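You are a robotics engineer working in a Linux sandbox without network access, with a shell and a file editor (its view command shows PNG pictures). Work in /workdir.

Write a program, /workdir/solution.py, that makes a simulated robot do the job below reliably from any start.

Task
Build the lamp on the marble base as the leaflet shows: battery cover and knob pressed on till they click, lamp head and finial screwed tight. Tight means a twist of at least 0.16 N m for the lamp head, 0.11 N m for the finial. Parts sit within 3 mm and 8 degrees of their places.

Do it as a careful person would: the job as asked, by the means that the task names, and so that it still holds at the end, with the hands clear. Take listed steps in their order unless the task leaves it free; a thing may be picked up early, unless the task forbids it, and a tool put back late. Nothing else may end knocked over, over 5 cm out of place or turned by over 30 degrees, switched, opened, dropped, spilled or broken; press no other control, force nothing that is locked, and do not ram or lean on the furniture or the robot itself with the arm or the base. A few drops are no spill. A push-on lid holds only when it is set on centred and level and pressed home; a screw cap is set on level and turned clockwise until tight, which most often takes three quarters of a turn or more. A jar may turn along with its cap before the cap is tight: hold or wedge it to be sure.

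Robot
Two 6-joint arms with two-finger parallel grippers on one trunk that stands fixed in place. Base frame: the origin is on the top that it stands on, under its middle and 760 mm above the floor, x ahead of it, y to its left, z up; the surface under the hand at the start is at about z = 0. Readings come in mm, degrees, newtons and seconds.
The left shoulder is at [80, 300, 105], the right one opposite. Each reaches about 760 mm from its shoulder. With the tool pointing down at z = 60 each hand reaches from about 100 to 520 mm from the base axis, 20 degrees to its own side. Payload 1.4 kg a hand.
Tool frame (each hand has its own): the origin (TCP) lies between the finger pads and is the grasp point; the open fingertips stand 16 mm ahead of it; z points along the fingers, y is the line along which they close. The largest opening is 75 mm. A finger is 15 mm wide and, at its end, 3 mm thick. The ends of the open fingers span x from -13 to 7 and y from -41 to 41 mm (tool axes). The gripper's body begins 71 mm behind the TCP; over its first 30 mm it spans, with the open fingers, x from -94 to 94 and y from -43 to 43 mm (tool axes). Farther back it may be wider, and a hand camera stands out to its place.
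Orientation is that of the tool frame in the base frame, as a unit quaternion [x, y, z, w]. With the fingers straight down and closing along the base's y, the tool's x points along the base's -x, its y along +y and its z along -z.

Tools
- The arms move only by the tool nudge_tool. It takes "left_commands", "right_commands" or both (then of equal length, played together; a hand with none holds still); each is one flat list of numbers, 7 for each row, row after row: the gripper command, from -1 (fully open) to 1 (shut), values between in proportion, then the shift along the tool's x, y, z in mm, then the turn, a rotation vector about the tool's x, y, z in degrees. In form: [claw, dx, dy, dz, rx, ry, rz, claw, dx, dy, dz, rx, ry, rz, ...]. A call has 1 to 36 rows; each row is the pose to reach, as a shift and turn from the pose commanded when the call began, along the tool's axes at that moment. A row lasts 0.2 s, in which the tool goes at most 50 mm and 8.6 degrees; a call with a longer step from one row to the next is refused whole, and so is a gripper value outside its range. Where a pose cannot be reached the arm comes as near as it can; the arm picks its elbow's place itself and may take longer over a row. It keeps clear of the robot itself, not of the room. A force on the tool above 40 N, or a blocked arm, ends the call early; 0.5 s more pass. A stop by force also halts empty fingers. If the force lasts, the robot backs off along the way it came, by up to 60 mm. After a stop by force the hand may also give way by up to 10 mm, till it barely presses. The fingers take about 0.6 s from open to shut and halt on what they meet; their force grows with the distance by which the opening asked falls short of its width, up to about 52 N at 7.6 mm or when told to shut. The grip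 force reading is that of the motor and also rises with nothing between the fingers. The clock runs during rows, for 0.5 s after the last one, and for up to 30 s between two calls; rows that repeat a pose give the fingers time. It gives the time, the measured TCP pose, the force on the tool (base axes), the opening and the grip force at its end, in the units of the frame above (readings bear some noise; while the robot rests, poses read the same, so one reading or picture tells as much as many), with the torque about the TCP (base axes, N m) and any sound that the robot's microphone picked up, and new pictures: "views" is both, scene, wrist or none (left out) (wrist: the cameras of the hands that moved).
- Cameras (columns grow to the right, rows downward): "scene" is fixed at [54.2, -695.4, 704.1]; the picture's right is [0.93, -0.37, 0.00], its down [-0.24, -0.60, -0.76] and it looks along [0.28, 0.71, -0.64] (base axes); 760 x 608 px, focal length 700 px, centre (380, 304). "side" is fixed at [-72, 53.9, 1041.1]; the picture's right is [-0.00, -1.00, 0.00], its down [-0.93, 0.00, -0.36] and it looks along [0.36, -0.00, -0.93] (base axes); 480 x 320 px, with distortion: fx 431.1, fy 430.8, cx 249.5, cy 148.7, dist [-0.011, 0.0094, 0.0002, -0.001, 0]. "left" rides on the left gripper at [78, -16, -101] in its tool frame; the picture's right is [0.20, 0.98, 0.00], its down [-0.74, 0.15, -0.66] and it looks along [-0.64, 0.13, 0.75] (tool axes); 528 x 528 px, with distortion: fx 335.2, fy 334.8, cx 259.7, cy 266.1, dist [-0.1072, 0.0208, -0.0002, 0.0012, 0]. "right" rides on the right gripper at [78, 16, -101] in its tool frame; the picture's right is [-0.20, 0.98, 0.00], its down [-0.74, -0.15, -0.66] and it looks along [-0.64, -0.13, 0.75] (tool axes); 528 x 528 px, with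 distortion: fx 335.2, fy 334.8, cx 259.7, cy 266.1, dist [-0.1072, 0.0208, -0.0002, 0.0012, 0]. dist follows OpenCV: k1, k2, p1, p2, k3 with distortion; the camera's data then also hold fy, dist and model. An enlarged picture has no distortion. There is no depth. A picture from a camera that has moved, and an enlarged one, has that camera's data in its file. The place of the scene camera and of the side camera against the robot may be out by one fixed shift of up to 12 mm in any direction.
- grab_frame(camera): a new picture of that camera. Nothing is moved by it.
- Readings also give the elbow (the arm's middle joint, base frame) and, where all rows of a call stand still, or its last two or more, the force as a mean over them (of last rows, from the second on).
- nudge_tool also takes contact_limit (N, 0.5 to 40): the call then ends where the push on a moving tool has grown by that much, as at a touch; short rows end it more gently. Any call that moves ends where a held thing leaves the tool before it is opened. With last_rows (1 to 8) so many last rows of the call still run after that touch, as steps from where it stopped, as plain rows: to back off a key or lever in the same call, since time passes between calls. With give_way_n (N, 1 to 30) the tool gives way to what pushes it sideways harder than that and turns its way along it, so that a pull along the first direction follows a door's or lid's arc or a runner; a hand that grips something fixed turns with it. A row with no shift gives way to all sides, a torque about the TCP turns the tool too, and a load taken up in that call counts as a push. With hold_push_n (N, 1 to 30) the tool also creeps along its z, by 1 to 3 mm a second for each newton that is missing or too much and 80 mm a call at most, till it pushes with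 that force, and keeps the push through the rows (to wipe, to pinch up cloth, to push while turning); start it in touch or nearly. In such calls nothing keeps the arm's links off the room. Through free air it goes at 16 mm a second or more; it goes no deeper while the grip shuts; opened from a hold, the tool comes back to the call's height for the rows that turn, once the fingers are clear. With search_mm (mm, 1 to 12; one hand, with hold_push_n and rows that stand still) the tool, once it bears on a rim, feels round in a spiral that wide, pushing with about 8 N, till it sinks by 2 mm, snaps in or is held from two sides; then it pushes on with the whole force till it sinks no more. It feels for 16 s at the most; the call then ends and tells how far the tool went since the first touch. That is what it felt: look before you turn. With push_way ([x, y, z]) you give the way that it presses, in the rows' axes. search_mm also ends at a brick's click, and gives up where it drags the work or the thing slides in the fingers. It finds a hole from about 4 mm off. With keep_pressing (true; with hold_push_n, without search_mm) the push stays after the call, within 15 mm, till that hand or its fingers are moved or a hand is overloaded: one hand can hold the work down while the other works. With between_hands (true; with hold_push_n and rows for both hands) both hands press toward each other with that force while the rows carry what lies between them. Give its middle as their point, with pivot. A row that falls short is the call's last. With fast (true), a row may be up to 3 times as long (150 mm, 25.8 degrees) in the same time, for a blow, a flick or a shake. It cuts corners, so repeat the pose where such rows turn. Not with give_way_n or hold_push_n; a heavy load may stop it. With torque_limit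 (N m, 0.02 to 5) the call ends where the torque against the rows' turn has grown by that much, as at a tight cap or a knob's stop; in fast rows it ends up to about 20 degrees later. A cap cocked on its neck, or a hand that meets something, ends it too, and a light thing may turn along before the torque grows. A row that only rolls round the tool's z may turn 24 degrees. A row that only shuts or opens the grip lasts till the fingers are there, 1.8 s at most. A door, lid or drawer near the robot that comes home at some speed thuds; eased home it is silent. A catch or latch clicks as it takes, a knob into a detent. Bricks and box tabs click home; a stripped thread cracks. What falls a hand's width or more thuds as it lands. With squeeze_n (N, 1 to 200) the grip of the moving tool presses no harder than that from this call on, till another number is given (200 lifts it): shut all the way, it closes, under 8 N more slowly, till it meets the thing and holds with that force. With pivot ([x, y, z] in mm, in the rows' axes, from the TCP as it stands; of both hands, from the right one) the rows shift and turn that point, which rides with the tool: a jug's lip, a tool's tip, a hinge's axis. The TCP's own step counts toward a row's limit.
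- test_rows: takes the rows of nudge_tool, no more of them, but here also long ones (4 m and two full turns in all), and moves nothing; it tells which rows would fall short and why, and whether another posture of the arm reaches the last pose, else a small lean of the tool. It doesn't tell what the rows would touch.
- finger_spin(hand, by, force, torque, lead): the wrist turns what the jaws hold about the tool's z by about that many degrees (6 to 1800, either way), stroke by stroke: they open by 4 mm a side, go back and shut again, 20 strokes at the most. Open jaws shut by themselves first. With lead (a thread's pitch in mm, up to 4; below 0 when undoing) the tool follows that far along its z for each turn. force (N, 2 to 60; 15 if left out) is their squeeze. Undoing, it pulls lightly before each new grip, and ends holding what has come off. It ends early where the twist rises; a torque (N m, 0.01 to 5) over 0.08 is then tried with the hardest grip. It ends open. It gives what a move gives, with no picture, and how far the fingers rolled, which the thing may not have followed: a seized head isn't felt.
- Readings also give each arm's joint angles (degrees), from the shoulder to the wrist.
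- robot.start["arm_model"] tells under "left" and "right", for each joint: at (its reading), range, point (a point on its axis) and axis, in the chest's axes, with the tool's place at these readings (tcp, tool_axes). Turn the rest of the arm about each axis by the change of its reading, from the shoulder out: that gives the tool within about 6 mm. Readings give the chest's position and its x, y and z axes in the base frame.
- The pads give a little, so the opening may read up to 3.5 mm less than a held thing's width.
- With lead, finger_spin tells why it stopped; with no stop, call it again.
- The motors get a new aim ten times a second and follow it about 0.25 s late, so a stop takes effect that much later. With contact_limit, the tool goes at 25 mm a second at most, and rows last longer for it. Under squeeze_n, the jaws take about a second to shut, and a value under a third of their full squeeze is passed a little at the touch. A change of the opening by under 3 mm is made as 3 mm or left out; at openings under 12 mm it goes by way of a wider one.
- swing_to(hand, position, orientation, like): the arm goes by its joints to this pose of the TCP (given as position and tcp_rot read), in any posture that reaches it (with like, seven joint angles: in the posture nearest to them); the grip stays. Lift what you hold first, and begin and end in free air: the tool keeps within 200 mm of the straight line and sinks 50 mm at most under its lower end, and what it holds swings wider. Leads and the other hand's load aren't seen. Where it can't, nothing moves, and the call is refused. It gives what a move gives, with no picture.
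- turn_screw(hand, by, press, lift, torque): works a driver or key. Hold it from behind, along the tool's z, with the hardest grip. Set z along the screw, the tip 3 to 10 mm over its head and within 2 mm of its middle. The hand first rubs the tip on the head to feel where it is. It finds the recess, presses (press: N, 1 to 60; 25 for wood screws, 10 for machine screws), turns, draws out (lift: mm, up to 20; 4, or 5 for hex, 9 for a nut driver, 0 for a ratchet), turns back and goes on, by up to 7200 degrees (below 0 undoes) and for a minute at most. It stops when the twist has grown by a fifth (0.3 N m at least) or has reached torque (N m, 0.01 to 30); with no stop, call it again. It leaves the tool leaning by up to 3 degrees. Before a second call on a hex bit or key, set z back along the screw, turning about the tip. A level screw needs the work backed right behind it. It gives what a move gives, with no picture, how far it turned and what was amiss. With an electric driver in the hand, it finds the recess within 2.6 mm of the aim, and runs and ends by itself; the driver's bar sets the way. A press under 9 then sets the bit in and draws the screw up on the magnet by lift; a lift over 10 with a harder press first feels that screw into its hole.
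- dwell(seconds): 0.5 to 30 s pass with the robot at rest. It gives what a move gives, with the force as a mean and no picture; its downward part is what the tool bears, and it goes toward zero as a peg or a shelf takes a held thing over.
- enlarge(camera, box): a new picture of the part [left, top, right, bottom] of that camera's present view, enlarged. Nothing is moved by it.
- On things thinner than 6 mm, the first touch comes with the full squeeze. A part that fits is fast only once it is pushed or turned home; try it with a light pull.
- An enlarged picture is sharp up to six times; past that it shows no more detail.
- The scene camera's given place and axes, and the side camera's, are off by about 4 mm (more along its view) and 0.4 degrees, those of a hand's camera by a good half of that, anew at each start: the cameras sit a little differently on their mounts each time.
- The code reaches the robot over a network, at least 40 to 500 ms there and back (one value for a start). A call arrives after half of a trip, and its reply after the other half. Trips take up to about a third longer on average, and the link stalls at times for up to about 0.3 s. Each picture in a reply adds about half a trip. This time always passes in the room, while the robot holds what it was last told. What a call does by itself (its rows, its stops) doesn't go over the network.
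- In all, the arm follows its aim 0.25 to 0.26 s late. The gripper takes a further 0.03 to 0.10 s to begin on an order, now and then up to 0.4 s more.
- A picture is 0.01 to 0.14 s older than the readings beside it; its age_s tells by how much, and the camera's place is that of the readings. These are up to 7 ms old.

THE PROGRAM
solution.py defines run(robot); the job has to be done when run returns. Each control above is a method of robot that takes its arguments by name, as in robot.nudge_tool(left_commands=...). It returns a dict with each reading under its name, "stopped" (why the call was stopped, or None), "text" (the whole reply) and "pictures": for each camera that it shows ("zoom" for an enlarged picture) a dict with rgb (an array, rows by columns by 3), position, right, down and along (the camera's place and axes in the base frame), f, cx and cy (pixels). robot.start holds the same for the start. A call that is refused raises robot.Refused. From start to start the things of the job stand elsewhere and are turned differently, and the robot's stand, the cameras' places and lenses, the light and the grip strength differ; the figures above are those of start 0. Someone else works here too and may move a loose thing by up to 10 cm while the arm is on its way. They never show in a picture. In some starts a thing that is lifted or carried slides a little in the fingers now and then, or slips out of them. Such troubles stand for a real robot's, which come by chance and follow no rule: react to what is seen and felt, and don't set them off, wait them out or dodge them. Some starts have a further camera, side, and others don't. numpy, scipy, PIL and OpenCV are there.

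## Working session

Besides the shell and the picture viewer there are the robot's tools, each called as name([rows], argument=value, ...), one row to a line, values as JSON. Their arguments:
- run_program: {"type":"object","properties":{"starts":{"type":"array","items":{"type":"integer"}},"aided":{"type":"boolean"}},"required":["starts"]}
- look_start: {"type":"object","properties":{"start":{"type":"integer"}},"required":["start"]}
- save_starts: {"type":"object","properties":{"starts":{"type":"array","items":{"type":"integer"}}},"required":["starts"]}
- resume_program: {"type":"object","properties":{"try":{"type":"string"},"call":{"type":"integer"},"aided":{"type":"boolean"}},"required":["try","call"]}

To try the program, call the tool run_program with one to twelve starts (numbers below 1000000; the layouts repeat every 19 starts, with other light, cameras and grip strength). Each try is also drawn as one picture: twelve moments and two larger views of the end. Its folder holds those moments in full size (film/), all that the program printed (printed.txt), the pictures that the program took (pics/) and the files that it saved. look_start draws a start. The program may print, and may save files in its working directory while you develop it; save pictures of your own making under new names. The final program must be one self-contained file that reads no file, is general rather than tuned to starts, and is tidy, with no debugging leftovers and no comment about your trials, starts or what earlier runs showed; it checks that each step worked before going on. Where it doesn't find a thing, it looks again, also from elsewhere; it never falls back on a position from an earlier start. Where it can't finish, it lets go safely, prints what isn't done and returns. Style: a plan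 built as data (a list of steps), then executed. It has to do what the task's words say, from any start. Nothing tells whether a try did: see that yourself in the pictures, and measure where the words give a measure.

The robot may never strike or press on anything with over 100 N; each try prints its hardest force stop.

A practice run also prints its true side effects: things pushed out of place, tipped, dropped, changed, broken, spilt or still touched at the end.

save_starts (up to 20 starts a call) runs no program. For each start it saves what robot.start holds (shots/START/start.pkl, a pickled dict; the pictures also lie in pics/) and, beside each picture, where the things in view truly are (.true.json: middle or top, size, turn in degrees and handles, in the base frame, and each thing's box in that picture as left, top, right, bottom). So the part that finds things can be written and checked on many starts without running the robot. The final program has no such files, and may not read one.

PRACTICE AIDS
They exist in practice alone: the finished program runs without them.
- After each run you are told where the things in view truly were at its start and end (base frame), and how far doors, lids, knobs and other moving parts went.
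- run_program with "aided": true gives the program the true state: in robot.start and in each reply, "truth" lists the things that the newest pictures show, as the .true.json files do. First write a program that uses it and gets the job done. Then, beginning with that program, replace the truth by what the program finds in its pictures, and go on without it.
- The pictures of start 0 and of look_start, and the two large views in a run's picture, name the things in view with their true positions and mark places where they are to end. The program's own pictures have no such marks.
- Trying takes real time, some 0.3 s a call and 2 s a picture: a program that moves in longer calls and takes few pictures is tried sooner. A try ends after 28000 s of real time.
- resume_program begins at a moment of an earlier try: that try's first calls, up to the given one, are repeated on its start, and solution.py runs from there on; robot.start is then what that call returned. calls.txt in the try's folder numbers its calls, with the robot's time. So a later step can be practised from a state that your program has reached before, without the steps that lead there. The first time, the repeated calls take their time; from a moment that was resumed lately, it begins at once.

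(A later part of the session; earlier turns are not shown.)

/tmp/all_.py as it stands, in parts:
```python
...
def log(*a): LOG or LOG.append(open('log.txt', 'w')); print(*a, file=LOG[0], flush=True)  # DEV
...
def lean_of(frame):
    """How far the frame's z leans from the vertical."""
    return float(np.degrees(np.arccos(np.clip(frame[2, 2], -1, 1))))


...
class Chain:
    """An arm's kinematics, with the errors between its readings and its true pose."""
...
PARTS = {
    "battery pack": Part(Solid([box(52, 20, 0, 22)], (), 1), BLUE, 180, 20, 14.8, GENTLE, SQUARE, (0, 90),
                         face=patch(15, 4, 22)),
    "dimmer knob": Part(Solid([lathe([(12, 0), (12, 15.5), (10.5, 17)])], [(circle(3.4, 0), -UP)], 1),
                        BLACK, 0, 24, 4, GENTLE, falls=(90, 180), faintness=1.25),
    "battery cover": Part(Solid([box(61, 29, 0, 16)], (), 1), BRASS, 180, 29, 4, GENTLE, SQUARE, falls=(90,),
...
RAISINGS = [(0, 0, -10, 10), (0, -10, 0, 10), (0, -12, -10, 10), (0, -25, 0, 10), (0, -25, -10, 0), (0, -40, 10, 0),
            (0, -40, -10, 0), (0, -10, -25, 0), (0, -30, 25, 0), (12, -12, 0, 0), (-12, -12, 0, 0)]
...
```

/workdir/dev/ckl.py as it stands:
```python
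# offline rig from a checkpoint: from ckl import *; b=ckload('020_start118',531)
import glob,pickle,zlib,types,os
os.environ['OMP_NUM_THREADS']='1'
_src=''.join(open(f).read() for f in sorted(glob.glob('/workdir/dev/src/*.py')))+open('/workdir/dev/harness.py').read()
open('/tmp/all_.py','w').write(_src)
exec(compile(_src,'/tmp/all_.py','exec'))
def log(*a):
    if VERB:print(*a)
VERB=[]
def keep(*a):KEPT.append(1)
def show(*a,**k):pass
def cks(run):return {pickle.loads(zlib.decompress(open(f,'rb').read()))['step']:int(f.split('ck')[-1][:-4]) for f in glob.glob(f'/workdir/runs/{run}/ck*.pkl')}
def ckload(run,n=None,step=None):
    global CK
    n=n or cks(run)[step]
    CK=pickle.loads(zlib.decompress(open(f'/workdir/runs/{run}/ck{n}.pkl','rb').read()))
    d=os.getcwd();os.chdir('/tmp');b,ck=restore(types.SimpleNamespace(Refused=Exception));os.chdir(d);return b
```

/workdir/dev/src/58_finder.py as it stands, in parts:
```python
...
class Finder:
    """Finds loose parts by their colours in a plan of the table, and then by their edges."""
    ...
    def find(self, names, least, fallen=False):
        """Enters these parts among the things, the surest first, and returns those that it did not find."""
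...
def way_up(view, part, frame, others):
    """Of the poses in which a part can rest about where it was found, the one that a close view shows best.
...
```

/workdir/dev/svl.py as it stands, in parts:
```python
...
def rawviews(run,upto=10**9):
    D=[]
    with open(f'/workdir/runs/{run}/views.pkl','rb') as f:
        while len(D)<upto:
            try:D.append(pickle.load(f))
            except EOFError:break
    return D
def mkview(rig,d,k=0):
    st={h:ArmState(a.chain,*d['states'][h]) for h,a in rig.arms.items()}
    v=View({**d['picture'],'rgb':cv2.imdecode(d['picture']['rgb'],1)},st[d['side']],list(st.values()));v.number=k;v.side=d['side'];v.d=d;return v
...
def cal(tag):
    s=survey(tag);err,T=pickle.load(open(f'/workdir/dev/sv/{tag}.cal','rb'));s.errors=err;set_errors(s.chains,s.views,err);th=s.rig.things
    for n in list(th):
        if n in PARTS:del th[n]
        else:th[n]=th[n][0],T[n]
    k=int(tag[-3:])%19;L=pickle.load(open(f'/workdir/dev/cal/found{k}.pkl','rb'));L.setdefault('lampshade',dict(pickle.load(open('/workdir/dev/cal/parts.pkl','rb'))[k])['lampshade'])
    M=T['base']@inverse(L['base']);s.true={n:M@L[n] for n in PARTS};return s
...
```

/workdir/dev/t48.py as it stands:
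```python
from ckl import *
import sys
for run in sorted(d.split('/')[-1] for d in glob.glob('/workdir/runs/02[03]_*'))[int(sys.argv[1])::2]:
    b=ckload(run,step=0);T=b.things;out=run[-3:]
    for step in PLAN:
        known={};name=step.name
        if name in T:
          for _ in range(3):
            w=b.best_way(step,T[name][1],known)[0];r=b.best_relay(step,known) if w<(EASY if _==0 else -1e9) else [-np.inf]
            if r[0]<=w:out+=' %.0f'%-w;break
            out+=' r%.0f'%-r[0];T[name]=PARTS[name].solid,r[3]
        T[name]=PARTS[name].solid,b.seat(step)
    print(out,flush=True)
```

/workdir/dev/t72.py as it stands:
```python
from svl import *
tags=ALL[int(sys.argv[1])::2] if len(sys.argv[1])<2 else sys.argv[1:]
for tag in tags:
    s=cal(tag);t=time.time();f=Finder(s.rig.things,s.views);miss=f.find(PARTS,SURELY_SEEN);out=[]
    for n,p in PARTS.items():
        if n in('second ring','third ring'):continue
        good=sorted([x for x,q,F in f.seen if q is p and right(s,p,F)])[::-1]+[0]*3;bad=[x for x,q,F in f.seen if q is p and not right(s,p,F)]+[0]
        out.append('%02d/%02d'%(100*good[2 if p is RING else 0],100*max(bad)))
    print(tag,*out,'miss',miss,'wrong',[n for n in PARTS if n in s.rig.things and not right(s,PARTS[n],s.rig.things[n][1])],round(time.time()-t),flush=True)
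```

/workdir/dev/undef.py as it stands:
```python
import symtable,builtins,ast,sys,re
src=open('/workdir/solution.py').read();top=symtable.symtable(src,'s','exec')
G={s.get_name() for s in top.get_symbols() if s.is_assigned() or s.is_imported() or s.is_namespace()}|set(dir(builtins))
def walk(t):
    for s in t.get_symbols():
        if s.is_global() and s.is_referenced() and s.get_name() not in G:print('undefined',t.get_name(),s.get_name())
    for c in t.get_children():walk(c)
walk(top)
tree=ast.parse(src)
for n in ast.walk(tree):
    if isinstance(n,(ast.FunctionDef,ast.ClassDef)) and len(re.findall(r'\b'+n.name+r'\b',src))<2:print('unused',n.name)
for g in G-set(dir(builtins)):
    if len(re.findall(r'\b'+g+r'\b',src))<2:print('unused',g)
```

```bash
cd /workdir/dev; cat > t84.py <<'E'
from svl import *
import re
b=ckload('028_start176',step=14)
for run in('029_start176','030_start176','031_start176'):
    D=rawviews(run);t=open(f'../runs/{run}/log.txt').read()
    ks=[int(k) for k in re.findall(r'picture (\d+) \w+\n  ways up',t)]
    print(run,[(round(lean_of(F)),round(float(F[:3,2]@D[k]['things']['finial'][:3,2]),1)) for k in ks for F in[way_up(mkview(b.rig,D[k]),PARTS['finial'],D[k]['things']['finial'],[])]])
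E
(python3 t48.py 1 | tail -12 | cut -c1-200) & python3 t84.py; python3 t72.py 028_158 028_170 2>&1 | tail -4 | cut -c1-250; wait
python3 build.py full; python3 undef.py; cp -r src src_032
```

```text
029_start176 [(179, 1.0), (180, 1.0), (180, 1.0), (179, 1.0), (179, -1.0), (179, 1.0), (179, 1.0), (180, -1.0)]
030_start176 [(0, 1.0), (0, 1.0), (0, 1.0), (0, 1.0), (0, 1.0), (0, 1.0)]
031_start176 [(180, 1.0), (91, -1.0), (90, 1.0), (91, -1.0), (91, 1.0)]
  File "/workdir/dev/svl.py", line 38, in cal
    s=survey(tag);err,T=pickle.load(open(f'/workdir/dev/sv/{tag}.cal','rb'));s.errors=err;set_errors(s.chains,s.views,err);th=s.rig.things
                                    ~~~~^^^^^^^^^^^^^^^^^^^^^^^^^^^^^^^^^^^
FileNotFoundError: [Errno 2] No such file or directory: '/workdir/dev/sv/028_158.cal'
115 14 13 16 12 12 10 11 10 13 11 11 14 12 10 15
117 18 17 16 11 10 9 11 10 11 10 22 13 11 10 14
122 17 14 19 10 12 10 10 19 9 11 9 18 11 10 15
138 17 15 18 11 10 11 9 9 9 9 10 r20 15 12 10 26
140 14 13 16 19 11 11 11 11 11 12 11 r20 14 11 10 14
143 18 14 17 19 10 10 10 10 10 9 10 13 12 10 17
145 22 13 17 10 10 10 9 10 14 12 10 13 11 10 15
147 18 14 18 9 9 9 10 10 9 16 11 r19 14 12 11 18
150 14 12 17 9 11 9 10 10 9 11 9 15 11 10 14
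2392 lines
undefined restore CK
unused restore
unused __len__
unused __getattr__
unused base64
unused restore
```

```bash
cd /workdir/dev; ls sv/*.cal | tr '\n' ' ' | cut -c1-600; (python3 t72.py 026_163 026_168 026_160 2>&1 | tail -3 | cut -c1-250) & python3 t72.py 026_169 026_164 023_146 2>&1 | tail -3 | cut -c1-250; wait
```

```text
sv/020_114.cal sv/020_115.cal sv/020_116.cal sv/020_117.cal sv/020_118.cal sv/020_122.cal sv/020_130.cal sv/023_138.cal sv/023_139.cal sv/023_140.cal sv/023_142.cal sv/023_143.cal sv/023_144.cal sv/023_145.cal sv/023_146.cal sv/023_147.cal sv/023_148.cal sv/023_150.cal sv/023_151.cal sv/026_152.cal sv/026_153.cal sv/026_154.cal sv/026_155.cal sv/026_156.cal sv/026_157.cal sv/026_159.cal sv/026_160.cal sv/026_163.cal sv/026_164.cal sv/026_168.cal sv/026_169.cal 
026_163 57/22 77/41 69/19 80/22 58/30 60/08 65/00 63/35 65/29 69/22 76/26 69/00 62/46 miss [] wrong [] 97
026_168 69/33 58/49 74/18 82/24 78/30 65/08 64/08 63/38 60/30 74/30 74/25 00/74 67/43 miss [] wrong ['lampshade'] 85
026_160 62/27 58/45 62/28 69/27 72/32 65/06 67/00 65/35 58/37 67/28 80/14 71/00 47/48 miss [] wrong [] 88
026_169 62/24 63/35 73/21 81/25 66/41 65/08 68/00 64/40 65/26 66/24 73/17 70/00 55/45 miss [] wrong [] 99
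026_164 69/00 79/25 73/21 85/19 73/34 69/11 72/09 65/31 61/34 70/28 77/30 74/00 56/49 miss [] wrong [] 92
023_146 69/00 62/28 64/15 79/19 64/27 59/00 63/07 63/33 63/00 60/26 79/15 70/00 58/49 miss [] wrong [] 81
```

run_program(starts=[171,172,174,177,178,179,180,181,183,184,185,186])

```text
start 171: the program ran to its end; ended at 2108 s after 858 calls; force stops 0; side effects: none; picture: runs/032_start171/film.png
truly, at the start (base frame, mm): column foot middle [285.0, -199.0, 11.0], turned -108.0 degrees; clear block middle [306.0, -280.0, 18.0], turned -95.0 degrees; spacer ring middle [321.0, -136.0, 10.0], turned -129.0 degrees; amber block middle [505.0, -103.0, 17.0], turned -84.0 degrees; spacer ring middle [378.0, -343.0, 5.0], turned 149.0 degrees; green block middle [433.0, -123.0, 15.0], turned 26.0 degrees; spacer ring middle [510.0, -325.0, 5.0], turned 60.0 degrees; red bead middle [477.0, -250.0, 14.0], turned 95.0 degrees; battery pack middle [291.0, 356.0, 16.0], turned -123.0 degrees; diffuser tube middle [230.0, 194.0, 26.0], turned -84.0 degrees; lampshade middle [417.0, 283.0, 49.0], turned -84.0 degrees; battery cover middle [283.0, 280.0, 13.0], turned 151.0 degrees; dimmer knob middle [202.0, 418.0, 9.0], turned -60.0 degrees; lamp head middle [424.0, -219.0, 19.0], turned -23.0 degrees; finial middle [209.0, 262.0, 17.0], turned -108.0 degrees; lamp parts tray middle [342.0, 276.0, 6.0], turned -84.0 degrees
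truly, at the end (base frame, mm): column foot middle [409.0, 51.0, 38.0], turned -30.0 degrees; clear block middle [409.0, 50.0, 57.0], turned 3.0 degrees; spacer ring middle [409.0, 50.0, 75.0], turned -109.0 degrees; amber block middle [409.0, 50.0, 92.0], turned -127.0 degrees; spacer ring middle [409.0, 50.0, 139.0], turned -177.0 degrees; green block middle [409.0, 50.0, 124.0], turned 53.0 degrees; spacer ring middle [409.0, 50.0, 109.0], turned 95.0 degrees; red bead middle [410.0, 50.0, 153.0], turned 144.0 degrees; battery pack middle [414.0, -2.0, 32.0], turned -84.0 degrees; diffuser tube middle [410.0, 50.0, 199.0], turned -155.0 degrees; lampshade middle [410.0, 50.0, 194.0], turned -86.0 degrees; battery cover middle [414.0, -1.0, 40.0], turned 95.0 degrees; dimmer knob middle [404.0, 102.0, 41.0], turned -130.0 degrees; lamp head middle [409.0, 50.0, 203.0], turned 179.0 degrees; finial middle [409.0, 50.0, 249.0], turned 140.0 degrees; lamp parts tray middle [342.0, 276.0, 6.0], turned -84.0 degrees
dimmer knob: the dimmer knob is not where it was
The lamp is built.

start 172: the program ran to its end; ended at 2263 s after 842 calls; force stops 0; side effects: none; picture: runs/032_start172/film.png
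truly, at the start (base frame, mm): column foot middle [184.0, -163.0, 11.0], turned -93.0 degrees; clear block middle [234.0, -246.0, 18.0], turned -127.0 degrees; spacer ring middle [230.0, -317.0, 5.0], turned -37.0 degrees; amber block middle [408.0, -102.0, 17.0], turned -93.0 degrees; spacer ring middle [347.0, -162.0, 10.0], turned -38.0 degrees; green block middle [247.0, -82.0, 15.0], turned 20.0 degrees; spacer ring middle [359.0, -326.0, 5.0], turned -122.0 degrees; red bead middle [428.0, -260.0, 14.0], turned -72.0 degrees; battery pack middle [297.0, 384.0, 16.0], turned -9.0 degrees; diffuser tube middle [196.0, 237.0, 26.0], turned -93.0 degrees; lampshade middle [394.0, 296.0, 49.0], turned -93.0 degrees; battery cover middle [265.0, 251.0, 13.0], turned -5.0 degrees; dimmer knob middle [229.0, 453.0, 9.0], turned 99.0 degrees; lamp head middle [411.0, -162.0, 19.0], turned 25.0 degrees; finial middle [225.0, 335.0, 17.0], turned 98.0 degrees; lamp parts tray middle [319.0, 300.0, 6.0], turned -93.0 degrees
truly, at the end (base frame, mm): column foot middle [337.0, 64.0, 38.0], turned -52.0 degrees; clear block middle [337.0, 64.0, 57.0], turned -4.0 degrees; spacer ring middle [337.0, 64.0, 139.0], turned 92.0 degrees; amber block middle [337.0, 64.0, 92.0], turned -95.0 degrees; spacer ring middle [337.0, 64.0, 75.0], turned -12.0 degrees; green block middle [337.0, 64.0, 124.0], turned -5.0 degrees; spacer ring middle [337.0, 64.0, 109.0], turned -67.0 degrees; red bead middle [337.0, 64.0, 153.0], turned -3.0 degrees; battery pack middle [334.0, 12.0, 31.0], turned -93.0 degrees; diffuser tube middle [337.0, 64.0, 199.0], turned -40.0 degrees; lampshade middle [338.0, 65.0, 194.0], turned -98.0 degrees; battery cover middle [334.0, 12.0, 40.0],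 turned -93.0 degrees; dimmer knob middle [340.0, 116.0, 41.0], turned -174.0 degrees; lamp head middle [337.0, 64.0, 203.0], turned -163.0 degrees; finial middle [337.0, 64.0, 249.0], turned -44.0 degrees; lamp parts tray middle [319.0, 300.0, 6.0], turned -93.0 degrees
truly, parts that move: kettle lid turns from 0 (shut) to 82 (open) degrees: -0 at the start, -0 to -0 on the way, -0 at the end
battery cover: the left arm stopped in row 8 (left hand): the held thing left the tool
The lamp is built.

start 174: the program ran to its end; ended at 1932 s after 815 calls; force stops 0; side effects: none; picture: runs/032_start174/film.png
truly, at the start (base frame, mm): column foot middle [212.0, -191.0, 11.0], turned -95.0 degrees; clear block middle [304.0, -139.0, 18.0], turned -42.0 degrees; spacer ring middle [302.0, -218.0, 10.0], turned 145.0 degrees; amber block middle [447.0, -140.0, 17.0], turned -50.0 degrees; spacer ring middle [453.0, -372.0, 5.0], turned 120.0 degrees; green block middle [233.0, -351.0, 10.0], turned 84.0 degrees; spacer ring middle [372.0, -131.0, 10.0], turned 28.0 degrees; red bead middle [177.0, -274.0, 14.0], turned -118.0 degrees; battery pack middle [254.0, 422.0, 11.0], turned 74.0 degrees; diffuser tube middle [270.0, 257.0, 26.0], turned 60.0 degrees; lampshade middle [457.0, 207.0, 49.0], turned -97.0 degrees; battery cover middle [326.0, 208.0, 13.0], turned -9.0 degrees; dimmer knob middle [247.0, 333.0, 14.0], turned -46.0 degrees; lamp head middle [369.0, -245.0, 19.0], turned -35.0 degrees; finial middle [336.0, 411.0, 12.0], turned -148.0 degrees; lamp parts tray middle [384.0, 253.0, 6.0], turned -97.0 degrees
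truly, at the end (base frame, mm): column foot middle [387.0, 17.0, 38.0], turned -130.0 degrees; clear block middle [386.0, 16.0, 57.0], turned -8.0 degrees; spacer ring middle [387.0, 16.0, 109.0], turned -159.0 degrees; amber block middle [387.0, 16.0, 92.0], turned -8.0 degrees; spacer ring middle [387.0, 16.0, 139.0], turned 173.0 degrees; green block middle [387.0, 16.0, 124.0], turned -143.0 degrees; spacer ring middle [386.0, 17.0, 75.0], turned 36.0 degrees; red bead middle [386.0, 16.0, 153.0], turned -80.0 degrees; battery pack middle [380.0, -35.0, 31.0], turned 83.0 degrees; diffuser tube middle [387.0, 17.0, 199.0], turned -24.0 degrees; lampshade middle [387.0, 17.0, 194.0], turned -100.0 degrees; battery cover middle [380.0, -35.0, 40.0], turned 84.0 degrees; dimmer knob middle [393.0, 68.0, 41.0], turned -22.0 degrees; lamp head middle [386.0, 16.0, 203.0], turned 180.0 degrees; finial middle [386.0, 16.0, 249.0], turned -4.0 degrees; lamp parts tray middle [321.0, -200.0, 6.0], turned -95.0 degrees
The lamp is built.

start 177: the program ran to its end; ended at 2192 s after 887 calls; force stops 0; side effects: none; picture: runs/032_start177/film.png
truly, at the start (base frame, mm): column foot middle [322.0, -214.0, 11.0], turned -92.0 degrees; clear block middle [357.0, -300.0, 18.0], turned 50.0 degrees; spacer ring middle [271.0, -244.0, 10.0], turned -106.0 degrees; amber block middle [504.0, -128.0, 17.0], turned -20.0 degrees; spacer ring middle [391.0, -162.0, 10.0], turned 77.0 degrees; green block middle [490.0, -280.0, 15.0], turned 104.0 degrees; spacer ring middle [348.0, -370.0, 5.0], turned -55.0 degrees; red bead middle [505.0, -337.0, 9.0], turned 119.0 degrees; battery pack middle [289.0, 302.0, 16.0], turned 9.0 degrees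; diffuser tube middle [235.0, 171.0, 26.0], turned -84.0 degrees; lampshade middle [420.0, 278.0, 49.0], turned -87.0 degrees; battery cover middle [295.0, 218.0, 13.0], turned -177.0 degrees; dimmer knob middle [244.0, 331.0, 14.0], turned -83.0 degrees; lamp head middle [480.0, -211.0, 19.0], turned 17.0 degrees; finial middle [239.0, 390.0, 12.0], turned -28.0 degrees; lamp parts tray middle [346.0, 253.0, 6.0], turned -84.0 degrees
truly, at the end (base frame, mm): column foot middle [401.0, 24.0, 38.0], turned -57.0 degrees; clear block middle [402.0, 24.0, 57.0], turned 140.0 degrees; spacer ring middle [402.0, 23.0, 109.0], turned -115.0 degrees; amber block middle [402.0, 23.0, 92.0], turned 7.0 degrees; spacer ring middle [401.0, 23.0, 75.0], turned 99.0 degrees; green block middle [402.0, 23.0, 124.0], turned 140.0 degrees; spacer ring middle [401.0, 24.0, 139.0], turned -5.0 degrees; red bead middle [401.0, 23.0, 153.0], turned -101.0 degrees; battery pack middle [407.0, -28.0, 31.0], turned -84.0 degrees; diffuser tube middle [401.0, 24.0, 199.0], turned -151.0 degrees; lampshade middle [401.0, 23.0, 194.0], turned -83.0 degrees; battery cover middle [407.0, -28.0, 40.0], turned -85.0 degrees; dimmer knob middle [396.0, 75.0, 41.0], turned -110.0 degrees; lamp head middle [401.0, 24.0, 203.0], turned 30.0 degrees; finial middle [401.0, 24.0, 249.0], turned 32.0 degrees; lamp parts tray middle [346.0, 253.0, 6.0], turned -84.0 degrees
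truly, parts that move: kettle lid turns from 0 (shut) to 82 (open) degrees: -0 at the start, -0 to -0 on the way, -0 at the end
finial: the finial is not where it was
The lamp is built.

start 178: the program ran to its end; ended at 616 s after 255 calls; force stops 0; side effects: none; picture: runs/032_start178/film.png
truly, at the start (base frame, mm): column foot middle [323.0, -332.0, 6.0], turned -11.0 degrees; clear block middle [390.0, -194.0, 18.0], turned -16.0 degrees; spacer ring middle [196.0, -329.0, 5.0], turned -172.0 degrees; amber block middle [459.0, -120.0, 17.0], turned -94.0 degrees; spacer ring middle [232.0, -102.0, 10.0], turned 157.0 degrees; green block middle [287.0, -142.0, 15.0], turned -153.0 degrees; spacer ring middle [224.0, -229.0, 10.0], turned 9.0 degrees; red bead middle [408.0, -334.0, 9.0], turned -104.0 degrees; battery pack middle [311.0, 335.0, 16.0], turned -3.0 degrees; diffuser tube middle [316.0, 435.0, 21.0], turned 48.0 degrees; lampshade middle [432.0, 268.0, 49.0], turned -95.0 degrees; battery cover middle [234.0, 206.0, 13.0], turned 177.0 degrees; dimmer knob middle [220.0, 443.0, 9.0], turned -127.0 degrees; lamp head middle [303.0, -216.0, 19.0], turned -164.0 degrees; finial middle [313.0, 267.0, 17.0], turned 134.0 degrees; lamp parts tray middle [357.0, 275.0, 6.0], turned -96.0 degrees
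truly, at the end (base frame, mm): column foot middle [390.0, 46.0, 38.0], turned 93.0 degrees; clear block middle [390.0, -194.0, 18.0], turned -16.0 degrees; spacer ring middle [196.0, -329.0, 5.0], turned -172.0 degrees; amber block middle [459.0, -120.0, 17.0], turned -94.0 degrees; spacer ring middle [232.0, -102.0, 10.0], turned 157.0 degrees; green block middle [287.0, -142.0, 15.0], turned -153.0 degrees; spacer ring middle [224.0, -229.0, 10.0], turned 9.0 degrees; red bead middle [408.0, -334.0, 9.0], turned -104.0 degrees; battery pack middle [386.0, -5.0, 31.0], turned 86.0 degrees; diffuser tube middle [316.0, 435.0, 21.0], turned 48.0 degrees; lampshade middle [432.0, 268.0, 49.0], turned -95.0 degrees; battery cover middle [386.0, -5.0, 40.0], turned -94.0 degrees; dimmer knob middle [393.0, 98.0, 41.0], turned -37.0 degrees; lamp head middle [303.0, -216.0, 19.0], turned -164.0 degrees; finial middle [313.0, 267.0, 17.0], turned 134.0 degrees; lamp parts tray middle [357.0, 275.0, 6.0], turned -96.0 degrees
truly, parts that move: kettle lid turns from 0 (shut) to 82 (open) degrees: -0 at the start, -0 to -0 on the way, -0 at the end
column foot: the right arm did not arrive
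column foot: no grip reaches the column foot on the lamp
column foot: no grip reaches the column foot on the lamp
column foot: no grip reaches the column foot on the lamp
column foot: no grip reaches the column foot on the lamp
column foot: no grip reaches the column foot on the lamp
column foot: no grip reaches the column foot on the lamp
column foot: no grip reaches the column foot on the lamp
Giving up: the column foot could not be fitted. Not fitted: column foot, clear block, first ring, amber block, second ring, green block, third ring, red bead, lamp head, diffuser tube, lampshade, finial.

start 179: the program ran to its end; ended at 2331 s after 1016 calls; force stops 0; side effects: none; picture: runs/032_start179/film.png
truly, at the start (base frame, mm): column foot middle [244.0, -418.0, 6.0], turned 23.0 degrees; clear block middle [465.0, -443.0, 13.0], turned -171.0 degrees; spacer ring middle [401.0, -425.0, 5.0], turned 37.0 degrees; amber block middle [481.0, -223.0, 17.0], turned -95.0 degrees; spacer ring middle [293.0, -321.0, 10.0], turned -72.0 degrees; green block middle [364.0, -234.0, 15.0], turned 122.0 degrees; spacer ring middle [226.0, -222.0, 10.0], turned -101.0 degrees; red bead middle [468.0, -368.0, 14.0], turned -95.0 degrees; battery pack middle [370.0, 339.0, 11.0], turned 135.0 degrees; diffuser tube middle [274.0, 110.0, 26.0], turned -93.0 degrees; lampshade middle [473.0, 170.0, 49.0], turned -93.0 degrees; battery cover middle [338.0, 161.0, 13.0], turned 81.0 degrees; dimmer knob middle [270.0, 278.0, 14.0], turned -61.0 degrees; lamp head middle [446.0, -315.0, 19.0], turned -128.0 degrees; finial middle [277.0, 163.0, 17.0], turned 18.0 degrees; lamp parts tray middle [365.0, -285.0, 6.0], turned -95.0 degrees
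truly, at the end (base frame, mm): column foot middle [417.0, -57.0, 38.0], turned -175.0 degrees; clear block middle [417.0, -56.0, 57.0], turned -50.0 degrees; spacer ring middle [418.0, -56.0, 109.0], turned 153.0 degrees; amber block middle [417.0, -56.0, 92.0], turned -96.0 degrees; spacer ring middle [417.0, -57.0, 75.0], turned -62.0 degrees; green block middle [417.0, -57.0, 124.0], turned 128.0 degrees; spacer ring middle [417.0, -57.0, 139.0], turned -31.0 degrees; red bead middle [417.0, -56.0, 153.0], turned -41.0 degrees; diffuser tube middle [417.0, -57.0, 199.0], turned -102.0 degrees; lampshade middle [418.0, -56.0, 194.0], turned -102.0 degrees; battery cover middle [411.0, -108.0, 40.0], turned 84.0 degrees; dimmer knob middle [425.0, -5.0, 41.0], turned 93.0 degrees; lamp head middle [418.0, -57.0, 203.0], turned 145.0 degrees; finial middle [418.0, -57.0, 249.0], turned -171.0 degrees; water jug middle [336.0, 510.0, 105.0], turned 105.0 degrees; lamp parts tray middle [398.0, 174.0, 6.0], turned -93.0 degrees
dimmer knob: the dimmer knob is not where it was
dimmer knob: the left arm did not arrive
dimmer knob: the left arm did not arrive
dimmer knob: the dimmer knob is not where it was
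column foot: the column foot is not where it was
The lamp is built.

start 180: the program ran to its end; ended at 2059 s after 889 calls; force stops 0; side effects: none; picture: runs/032_start180/film.png
truly, at the start (base frame, mm): column foot middle [252.0, -282.0, 6.0], turned 85.0 degrees; clear block middle [419.0, -190.0, 18.0], turned -103.0 degrees; spacer ring middle [337.0, -38.0, 10.0], turned 6.0 degrees; amber block middle [362.0, -108.0, 17.0], turned -162.0 degrees; spacer ring middle [228.0, -46.0, 10.0], turned -44.0 degrees; green block middle [298.0, -134.0, 15.0], turned 159.0 degrees; spacer ring middle [431.0, -45.0, 10.0], turned 85.0 degrees; red bead middle [529.0, -193.0, 14.0], turned -2.0 degrees; battery pack middle [202.0, 489.0, 11.0], turned 151.0 degrees; diffuser tube middle [255.0, 369.0, 26.0], turned -117.0 degrees; lampshade middle [396.0, 360.0, 49.0], turned -83.0 degrees; battery cover middle [226.0, 253.0, 13.0], turned 116.0 degrees; dimmer knob middle [194.0, 411.0, 14.0], turned -83.0 degrees; lamp head middle [444.0, -96.0, 19.0], turned 125.0 degrees; finial middle [150.0, 480.0, 12.0], turned 89.0 degrees; lamp parts tray middle [322.0, 351.0, 6.0], turned -83.0 degrees
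truly, at the end (base frame, mm): column foot middle [380.0, 123.0, 38.0], turned -163.0 degrees; clear block middle [380.0, 122.0, 57.0], turned -39.0 degrees; spacer ring middle [380.0, 122.0, 75.0], turned 29.0 degrees; amber block middle [380.0, 122.0, 92.0], turned -129.0 degrees; spacer ring middle [380.0, 122.0, 109.0], turned -82.0 degrees; green block middle [380.0, 122.0, 124.0], turned -174.0 degrees; spacer ring middle [381.0, 123.0, 139.0], turned 62.0 degrees; red bead middle [381.0, 123.0, 153.0], turned 64.0 degrees; battery pack middle [386.0, 71.0, 31.0], turned 96.0 degrees; diffuser tube middle [381.0, 123.0, 199.0], turned 142.0 degrees; lampshade middle [380.0, 123.0, 194.0], turned -91.0 degrees; battery cover middle [386.0, 71.0, 40.0], turned 97.0 degrees; dimmer knob middle [374.0, 174.0, 41.0], turned -15.0 degrees; lamp head middle [380.0, 123.0, 203.0], turned -168.0 degrees; finial middle [380.0, 123.0, 249.0], turned 126.0 degrees; lamp parts tray middle [322.0, 351.0, 6.0], turned -83.0 degrees
red bead: the fingers do not get to the red bead
The lamp is built.

start 181: the program ran to its end; ended at 2265 s after 903 calls; force stops 0; side effects: none; picture: runs/032_start181/film.png
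truly, at the start (base frame, mm): column foot middle [244.0, -289.0, 11.0], turned -160.0 degrees; clear block middle [335.0, -356.0, 18.0], turned -60.0 degrees; spacer ring middle [219.0, -420.0, 5.0], turned -126.0 degrees; amber block middle [471.0, -256.0, 17.0], turned 37.0 degrees; spacer ring middle [436.0, -322.0, 10.0], turned 170.0 degrees; green block middle [471.0, -417.0, 10.0], turned 40.0 degrees; spacer ring middle [284.0, -196.0, 10.0], turned -39.0 degrees; red bead middle [514.0, -351.0, 14.0], turned -72.0 degrees; battery pack middle [296.0, 242.0, 16.0], turned 6.0 degrees; diffuser tube middle [279.0, 338.0, 21.0], turned -120.0 degrees; lampshade middle [425.0, 194.0, 49.0], turned -87.0 degrees; battery cover middle [301.0, 135.0, 13.0], turned 1.0 degrees; dimmer knob middle [236.0, 124.0, 14.0], turned -141.0 degrees; lamp head middle [351.0, -262.0, 19.0], turned -86.0 degrees; finial middle [205.0, 172.0, 17.0], turned -28.0 degrees; lamp parts tray middle [373.0, -274.0, 6.0], turned -88.0 degrees
truly, at the end (base frame, mm): column foot middle [395.0, -38.0, 38.0], turned -86.0 degrees; clear block middle [395.0, -39.0, 57.0], turned 2.0 degrees; spacer ring middle [395.0, -38.0, 75.0], turned 22.0 degrees; amber block middle [395.0, -38.0, 92.0], turned 2.0 degrees; spacer ring middle [395.0, -38.0, 109.0], turned -161.0 degrees; green block middle [395.0, -39.0, 124.0], turned 136.0 degrees; spacer ring middle [395.0, -38.0, 139.0], turned 36.0 degrees; red bead middle [395.0, -38.0, 153.0], turned -40.0 degrees; battery pack middle [397.0, -90.0, 31.0], turned 92.0 degrees; diffuser tube middle [395.0, -39.0, 199.0], turned 150.0 degrees; lampshade middle [395.0, -38.0, 194.0], turned -91.0 degrees; battery cover middle [397.0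, -90.0, 40.0], turned -89.0 degrees; dimmer knob middle [394.0, 14.0, 41.0], turned -51.0 degrees; lamp head middle [395.0, -38.0, 203.0], turned -9.0 degrees; finial middle [395.0, -38.0, 249.0], turned 140.0 degrees; lamp parts tray middle [373.0, -274.0, 6.0], turned -88.0 degrees
truly, parts that move: kettle lid turns from 0 (shut) to 82 (open) degrees: -0 at the start, -0 to -0 on the way, -0 at the end
first ring: the right arm stopped in row 8 (right hand): the held thing left the tool
third ring: the third ring is not where it was
lamp head: the right arm stopped in row 7 (right hand): the held thing left the tool
The lamp is built.

start 183: the program ran to its end; ended at 1946 s after 846 calls; force stops 0; side effects: none; picture: runs/032_start183/film.png
truly, at the start (base frame, mm): column foot middle [391.0, -174.0, 11.0], turned -177.0 degrees; clear block middle [336.0, -292.0, 18.0], turned -94.0 degrees; spacer ring middle [411.0, -237.0, 10.0], turned -49.0 degrees; amber block middle [456.0, -154.0, 17.0], turned -94.0 degrees; spacer ring middle [295.0, -202.0, 10.0], turned -3.0 degrees; green block middle [265.0, -365.0, 10.0], turned 120.0 degrees; spacer ring middle [467.0, -362.0, 5.0], turned 28.0 degrees; red bead middle [406.0, -369.0, 9.0], turned 83.0 degrees; battery pack middle [308.0, 405.0, 11.0], turned 41.0 degrees; diffuser tube middle [242.0, 187.0, 26.0], turned -95.0 degrees; lampshade middle [443.0, 238.0, 49.0], turned -95.0 degrees; battery cover middle [312.0, 199.0, 13.0], turned -7.0 degrees; dimmer knob middle [245.0, 408.0, 9.0], turned -51.0 degrees; lamp head middle [276.0, -261.0, 19.0], turned -6.0 degrees; finial middle [240.0, 254.0, 17.0], turned 14.0 degrees; lamp parts tray middle [368.0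, 246.0, 6.0], turned -95.0 degrees
truly, at the end (base frame, mm): column foot middle [388.0, 13.0, 38.0], turned -135.0 degrees; clear block middle [387.0, 13.0, 57.0], turned -3.0 degrees; spacer ring middle [388.0, 13.0, 109.0], turned -56.0 degrees; amber block middle [388.0, 13.0, 92.0], turned -50.0 degrees; green block middle [388.0, 13.0, 124.0], turned -96.0 degrees; spacer ring middle [388.0, 13.0, 139.0], turned 156.0 degrees; red bead middle [388.0, 13.0, 153.0], turned -151.0 degrees; battery pack middle [384.0, -39.0, 32.0], turned -94.0 degrees; diffuser tube middle [388.0, 14.0, 199.0], turned -165.0 degrees; lampshade middle [388.0, 14.0, 194.0], turned -99.0 degrees; battery cover middle [384.0, -39.0, 40.0], turned 86.0 degrees; dimmer knob middle [391.0, 65.0, 41.0], turned 49.0 degrees; lamp head middle [388.0, 13.0, 203.0], turned 155.0 degrees; finial middle [388.0, 13.0, 249.0], turned 127.0 degrees; lamp parts tray middle [341.0, -219.0, 6.0], turned -94.0 degrees; lamp parts tray middle [368.0, 246.0, 6.0], turned -95.0 degrees
The lamp is built.

start 184: the program ran to its end; ended at 2013 s after 854 calls; force stops 0; side effects: none; picture: runs/032_start184/film.png
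truly, at the start (base frame, mm): column foot middle [271.0, -336.0, 11.0], turned -84.0 degrees; clear block middle [412.0, -322.0, 18.0], turned -29.0 degrees; spacer ring middle [259.0, -402.0, 10.0], turned -122.0 degrees; amber block middle [482.0, -241.0, 17.0], turned -84.0 degrees; spacer ring middle [393.0, -475.0, 5.0], turned 165.0 degrees; green block middle [489.0, -315.0, 15.0], turned 18.0 degrees; spacer ring middle [324.0, -365.0, 10.0], turned 71.0 degrees; red bead middle [400.0, -407.0, 14.0], turned 8.0 degrees; battery pack middle [274.0, 192.0, 16.0], turned 9.0 degrees; diffuser tube middle [220.0, 61.0, 26.0], turned -84.0 degrees; lampshade middle [406.0, 150.0, 49.0], turned -84.0 degrees; battery cover middle [287.0, 64.0, 13.0], turned -22.0 degrees; dimmer knob middle [205.0, 205.0, 14.0], turned -84.0 degrees; lamp head middle [497.0, -456.0, 17.0], turned 3.0 degrees; finial middle [206.0, 145.0, 17.0], turned -53.0 degrees; lamp parts tray middle [380.0, -325.0, 6.0], turned -84.0 degrees
truly, at the end (base frame, mm): column foot middle [384.0, -89.0, 38.0], turned -27.0 degrees; clear block middle [384.0, -88.0, 57.0], turned 1.0 degrees; spacer ring middle [384.0, -88.0, 109.0], turned -115.0 degrees; amber block middle [385.0, -88.0, 92.0], turned -84.0 degrees; spacer ring middle [384.0, -88.0, 139.0], turned -114.0 degrees; green block middle [384.0, -88.0, 124.0], turned 50.0 degrees; spacer ring middle [384.0, -87.0, 75.0], turned 123.0 degrees; red bead middle [384.0, -88.0, 153.0], turned 90.0 degrees; battery pack middle [390.0, -140.0, 31.0], turned -83.0 degrees; diffuser tube middle [385.0, -88.0, 199.0], turned -110.0 degrees; lampshade middle [386.0, -88.0, 194.0], turned -87.0 degrees; battery cover middle [390.0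, -140.0, 40.0], turned -84.0 degrees; dimmer knob middle [379.0, -36.0, 41.0], turned 15.0 degrees; lamp head middle [385.0, -88.0, 203.0], turned -163.0 degrees; finial middle [385.0, -88.0, 249.0], turned 126.0 degrees; kettle lid middle [450.0, 402.0, 215.0], turned to -0.0 degrees (shut 0.0, open 82.0)
truly, parts that move: kettle lid turns from 0 (shut) to 82 (open) degrees: -0 at the start, -0 to -0 on the way, -0 at the end
battery cover: the battery cover does not go home
column foot: the column foot is not where it was
The lamp is built.

start 185: the program ran to its end; ended at 2264 s after 829 calls; force stops 0; side effects: none; picture: runs/032_start185/film.png
truly, at the start (base frame, mm): column foot middle [305.0, -286.0, 11.0], turned -84.0 degrees; clear block middle [385.0, -281.0, 18.0], turned -60.0 degrees; spacer ring middle [294.0, -236.0, 10.0], turned -9.0 degrees; amber block middle [494.0, -201.0, 17.0], turned 73.0 degrees; spacer ring middle [423.0, -424.0, 5.0], turned -100.0 degrees; green block middle [360.0, -214.0, 15.0], turned 8.0 degrees; spacer ring middle [283.0, -437.0, 5.0], turned -115.0 degrees; red bead middle [562.0, -407.0, 9.0], turned 167.0 degrees; battery pack middle [279.0, 253.0, 16.0], turned -18.0 degrees; diffuser tube middle [239.0, 95.0, 26.0], turned -71.0 degrees; lampshade middle [432.0, 227.0, 49.0], turned 2.0 degrees; battery cover middle [291.0, 156.0, 13.0], turned -5.0 degrees; dimmer knob middle [226.0, 279.0, 14.0], turned -149.0 degrees; lamp head middle [518.0, -286.0, 19.0], turned 153.0 degrees; finial middle [216.0, 217.0, 17.0], turned -29.0 degrees; lamp parts tray middle [414.0, -274.0, 6.0], turned -84.0 degrees
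truly, at the end (base frame, mm): column foot middle [419.0, -38.0, 38.0], turned -17.0 degrees; clear block middle [418.0, -38.0, 57.0], turned -40.0 degrees; spacer ring middle [418.0, -37.0, 75.0], turned 42.0 degrees; amber block middle [419.0, -38.0, 92.0], turned 51.0 degrees; spacer ring middle [419.0, -37.0, 109.0], turned -20.0 degrees; green block middle [418.0, -38.0, 124.0], turned 6.0 degrees; battery pack middle [424.0, -89.0, 31.0], turned -85.0 degrees; diffuser tube middle [419.0, -37.0, 199.0], turned -97.0 degrees; lampshade middle [419.0, -38.0, 194.0], turned -87.0 degrees; battery cover middle [424.0, -89.0, 40.0], turned -84.0 degrees; dimmer knob middle [413.0, 14.0, 41.0], turned 173.0 degrees; lamp head middle [418.0, -37.0, 203.0], turned 163.0 degrees; finial middle [418.0, -37.0, 249.0], turned 117.0 degrees; kettle lid middle [480.0, 453.0, 215.0], turned to -0.0 degrees (shut 0.0, open 82.0); water jug middle [230.0, 500.0, 105.0], turned 116.0 degrees; lamp parts tray middle [363.0, 193.0, 6.0], turned -84.0 degrees
truly, parts that move: kettle lid turns from 0 (shut) to 82 (open) degrees: -0 at the start, -0 to -0 on the way, -0 at the end
The lamp is built.

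start 186: the program ran to its end; ended at 1330 s after 466 calls; force stops 0; side effects: none; picture: runs/032_start186/film.png
truly, at the start (base frame, mm): column foot middle [254.0, -397.0, 6.0], turned -170.0 degrees; clear block middle [243.0, -164.0, 18.0], turned -57.0 degrees; spacer ring middle [257.0, -267.0, 10.0], turned -37.0 degrees; amber block middle [490.0, -389.0, 12.0], turned 59.0 degrees; spacer ring middle [392.0, -389.0, 5.0], turned 73.0 degrees; green block middle [326.0, -185.0, 15.0], turned 168.0 degrees; spacer ring middle [469.0, -152.0, 10.0], turned 114.0 degrees; red bead middle [370.0, -251.0, 14.0], turned 147.0 degrees; battery pack middle [291.0, 248.0, 16.0], turned 8.0 degrees; diffuser tube middle [246.0, 141.0, 26.0], turned -44.0 degrees; lampshade middle [429.0, 232.0, 49.0], turned -88.0 degrees; battery cover middle [304.0, 175.0, 13.0], turned 0.0 degrees; dimmer knob middle [299.0, 378.0, 9.0], turned 36.0 degrees; lamp head middle [445.0, -246.0, 19.0], turned -11.0 degrees; finial middle [213.0, 236.0, 17.0], turned -123.0 degrees; lamp parts tray middle [373.0, -241.0, 6.0], turned -88.0 degrees
truly, at the end (base frame, mm): column foot middle [393.0, -5.0, 38.0], turned -59.0 degrees; clear block middle [265.0, -117.0, 21.0], turned -39.0 degrees; spacer ring middle [257.0, -267.0, 10.0], turned -37.0 degrees; amber block middle [490.0, -389.0, 12.0], turned 59.0 degrees; spacer ring middle [392.0, -389.0, 5.0], turned 73.0 degrees; green block middle [326.0, -185.0, 15.0], turned 168.0 degrees; spacer ring middle [469.0, -152.0, 10.0], turned 114.0 degrees; red bead middle [370.0, -251.0, 14.0], turned 147.0 degrees; battery pack middle [395.0, -57.0, 31.0], turned 92.0 degrees; diffuser tube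 middle [246.0, 141.0, 26.0], turned -44.0 degrees; lampshade middle [429.0, 232.0, 49.0], turned -88.0 degrees; battery cover middle [395.0, -57.0, 40.0], turned 92.0 degrees; dimmer knob middle [391.0, 47.0, 41.0], turned 39.0 degrees; lamp head middle [446.0, -244.0, 19.0], turned 20.0 degrees; finial middle [213.0, 236.0, 17.0], turned -123.0 degrees; lamp parts tray middle [354.0, 229.0, 6.0], turned -88.0 degrees
truly, parts that move: kettle lid turns from 0 (shut) to 82 (open) degrees: -0 at the start, -0 to -0 on the way, -0 at the end
clear block: the right arm stopped in row 9 (right hand): the held thing left the tool
clear block: the clear block is not where it was
clear block: the clear block is not where it was
clear block: no grip takes the clear block to its seat
clear block: the clear block is not in sight
clear block: no grip takes the clear block to its seat
clear block: the clear block is not in sight
clear block: the clear block is not where it was
Giving up: the clear block could not be fitted. Not fitted: clear block, first ring, amber block, second ring, green block, third ring, red bead, lamp head, diffuser tube, lampshade, finial.
```

```bash
cd /workdir/dev; grep -h 'found lampshade\|locate lampshade' ../runs/026_start168/log.txt | cut -c1-100; python3 -c "
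from svl import *
s=cal('026_168');print('reference',s.true['lampshade'][:3,3]);Finder(s.rig.things,s.views).find(['lampshade'],.42);print('now',s.rig.things['lampshade'][1][:3,3])"
```

```text
  found lampshade [422.08 196.73   5.5 ] 118 0 0.75
    locate lampshade [ 0.12 -1.24 -1.39] [ 0.  -0.   0.9] support 0.57 0.26
    locate lampshade [1.08 1.04 0.6 ] [ 0.   -0.    0.28] support 0.79 0.48
reference [412.42 165.56   5.  ]
now [422.01 196.84   5.49]
```

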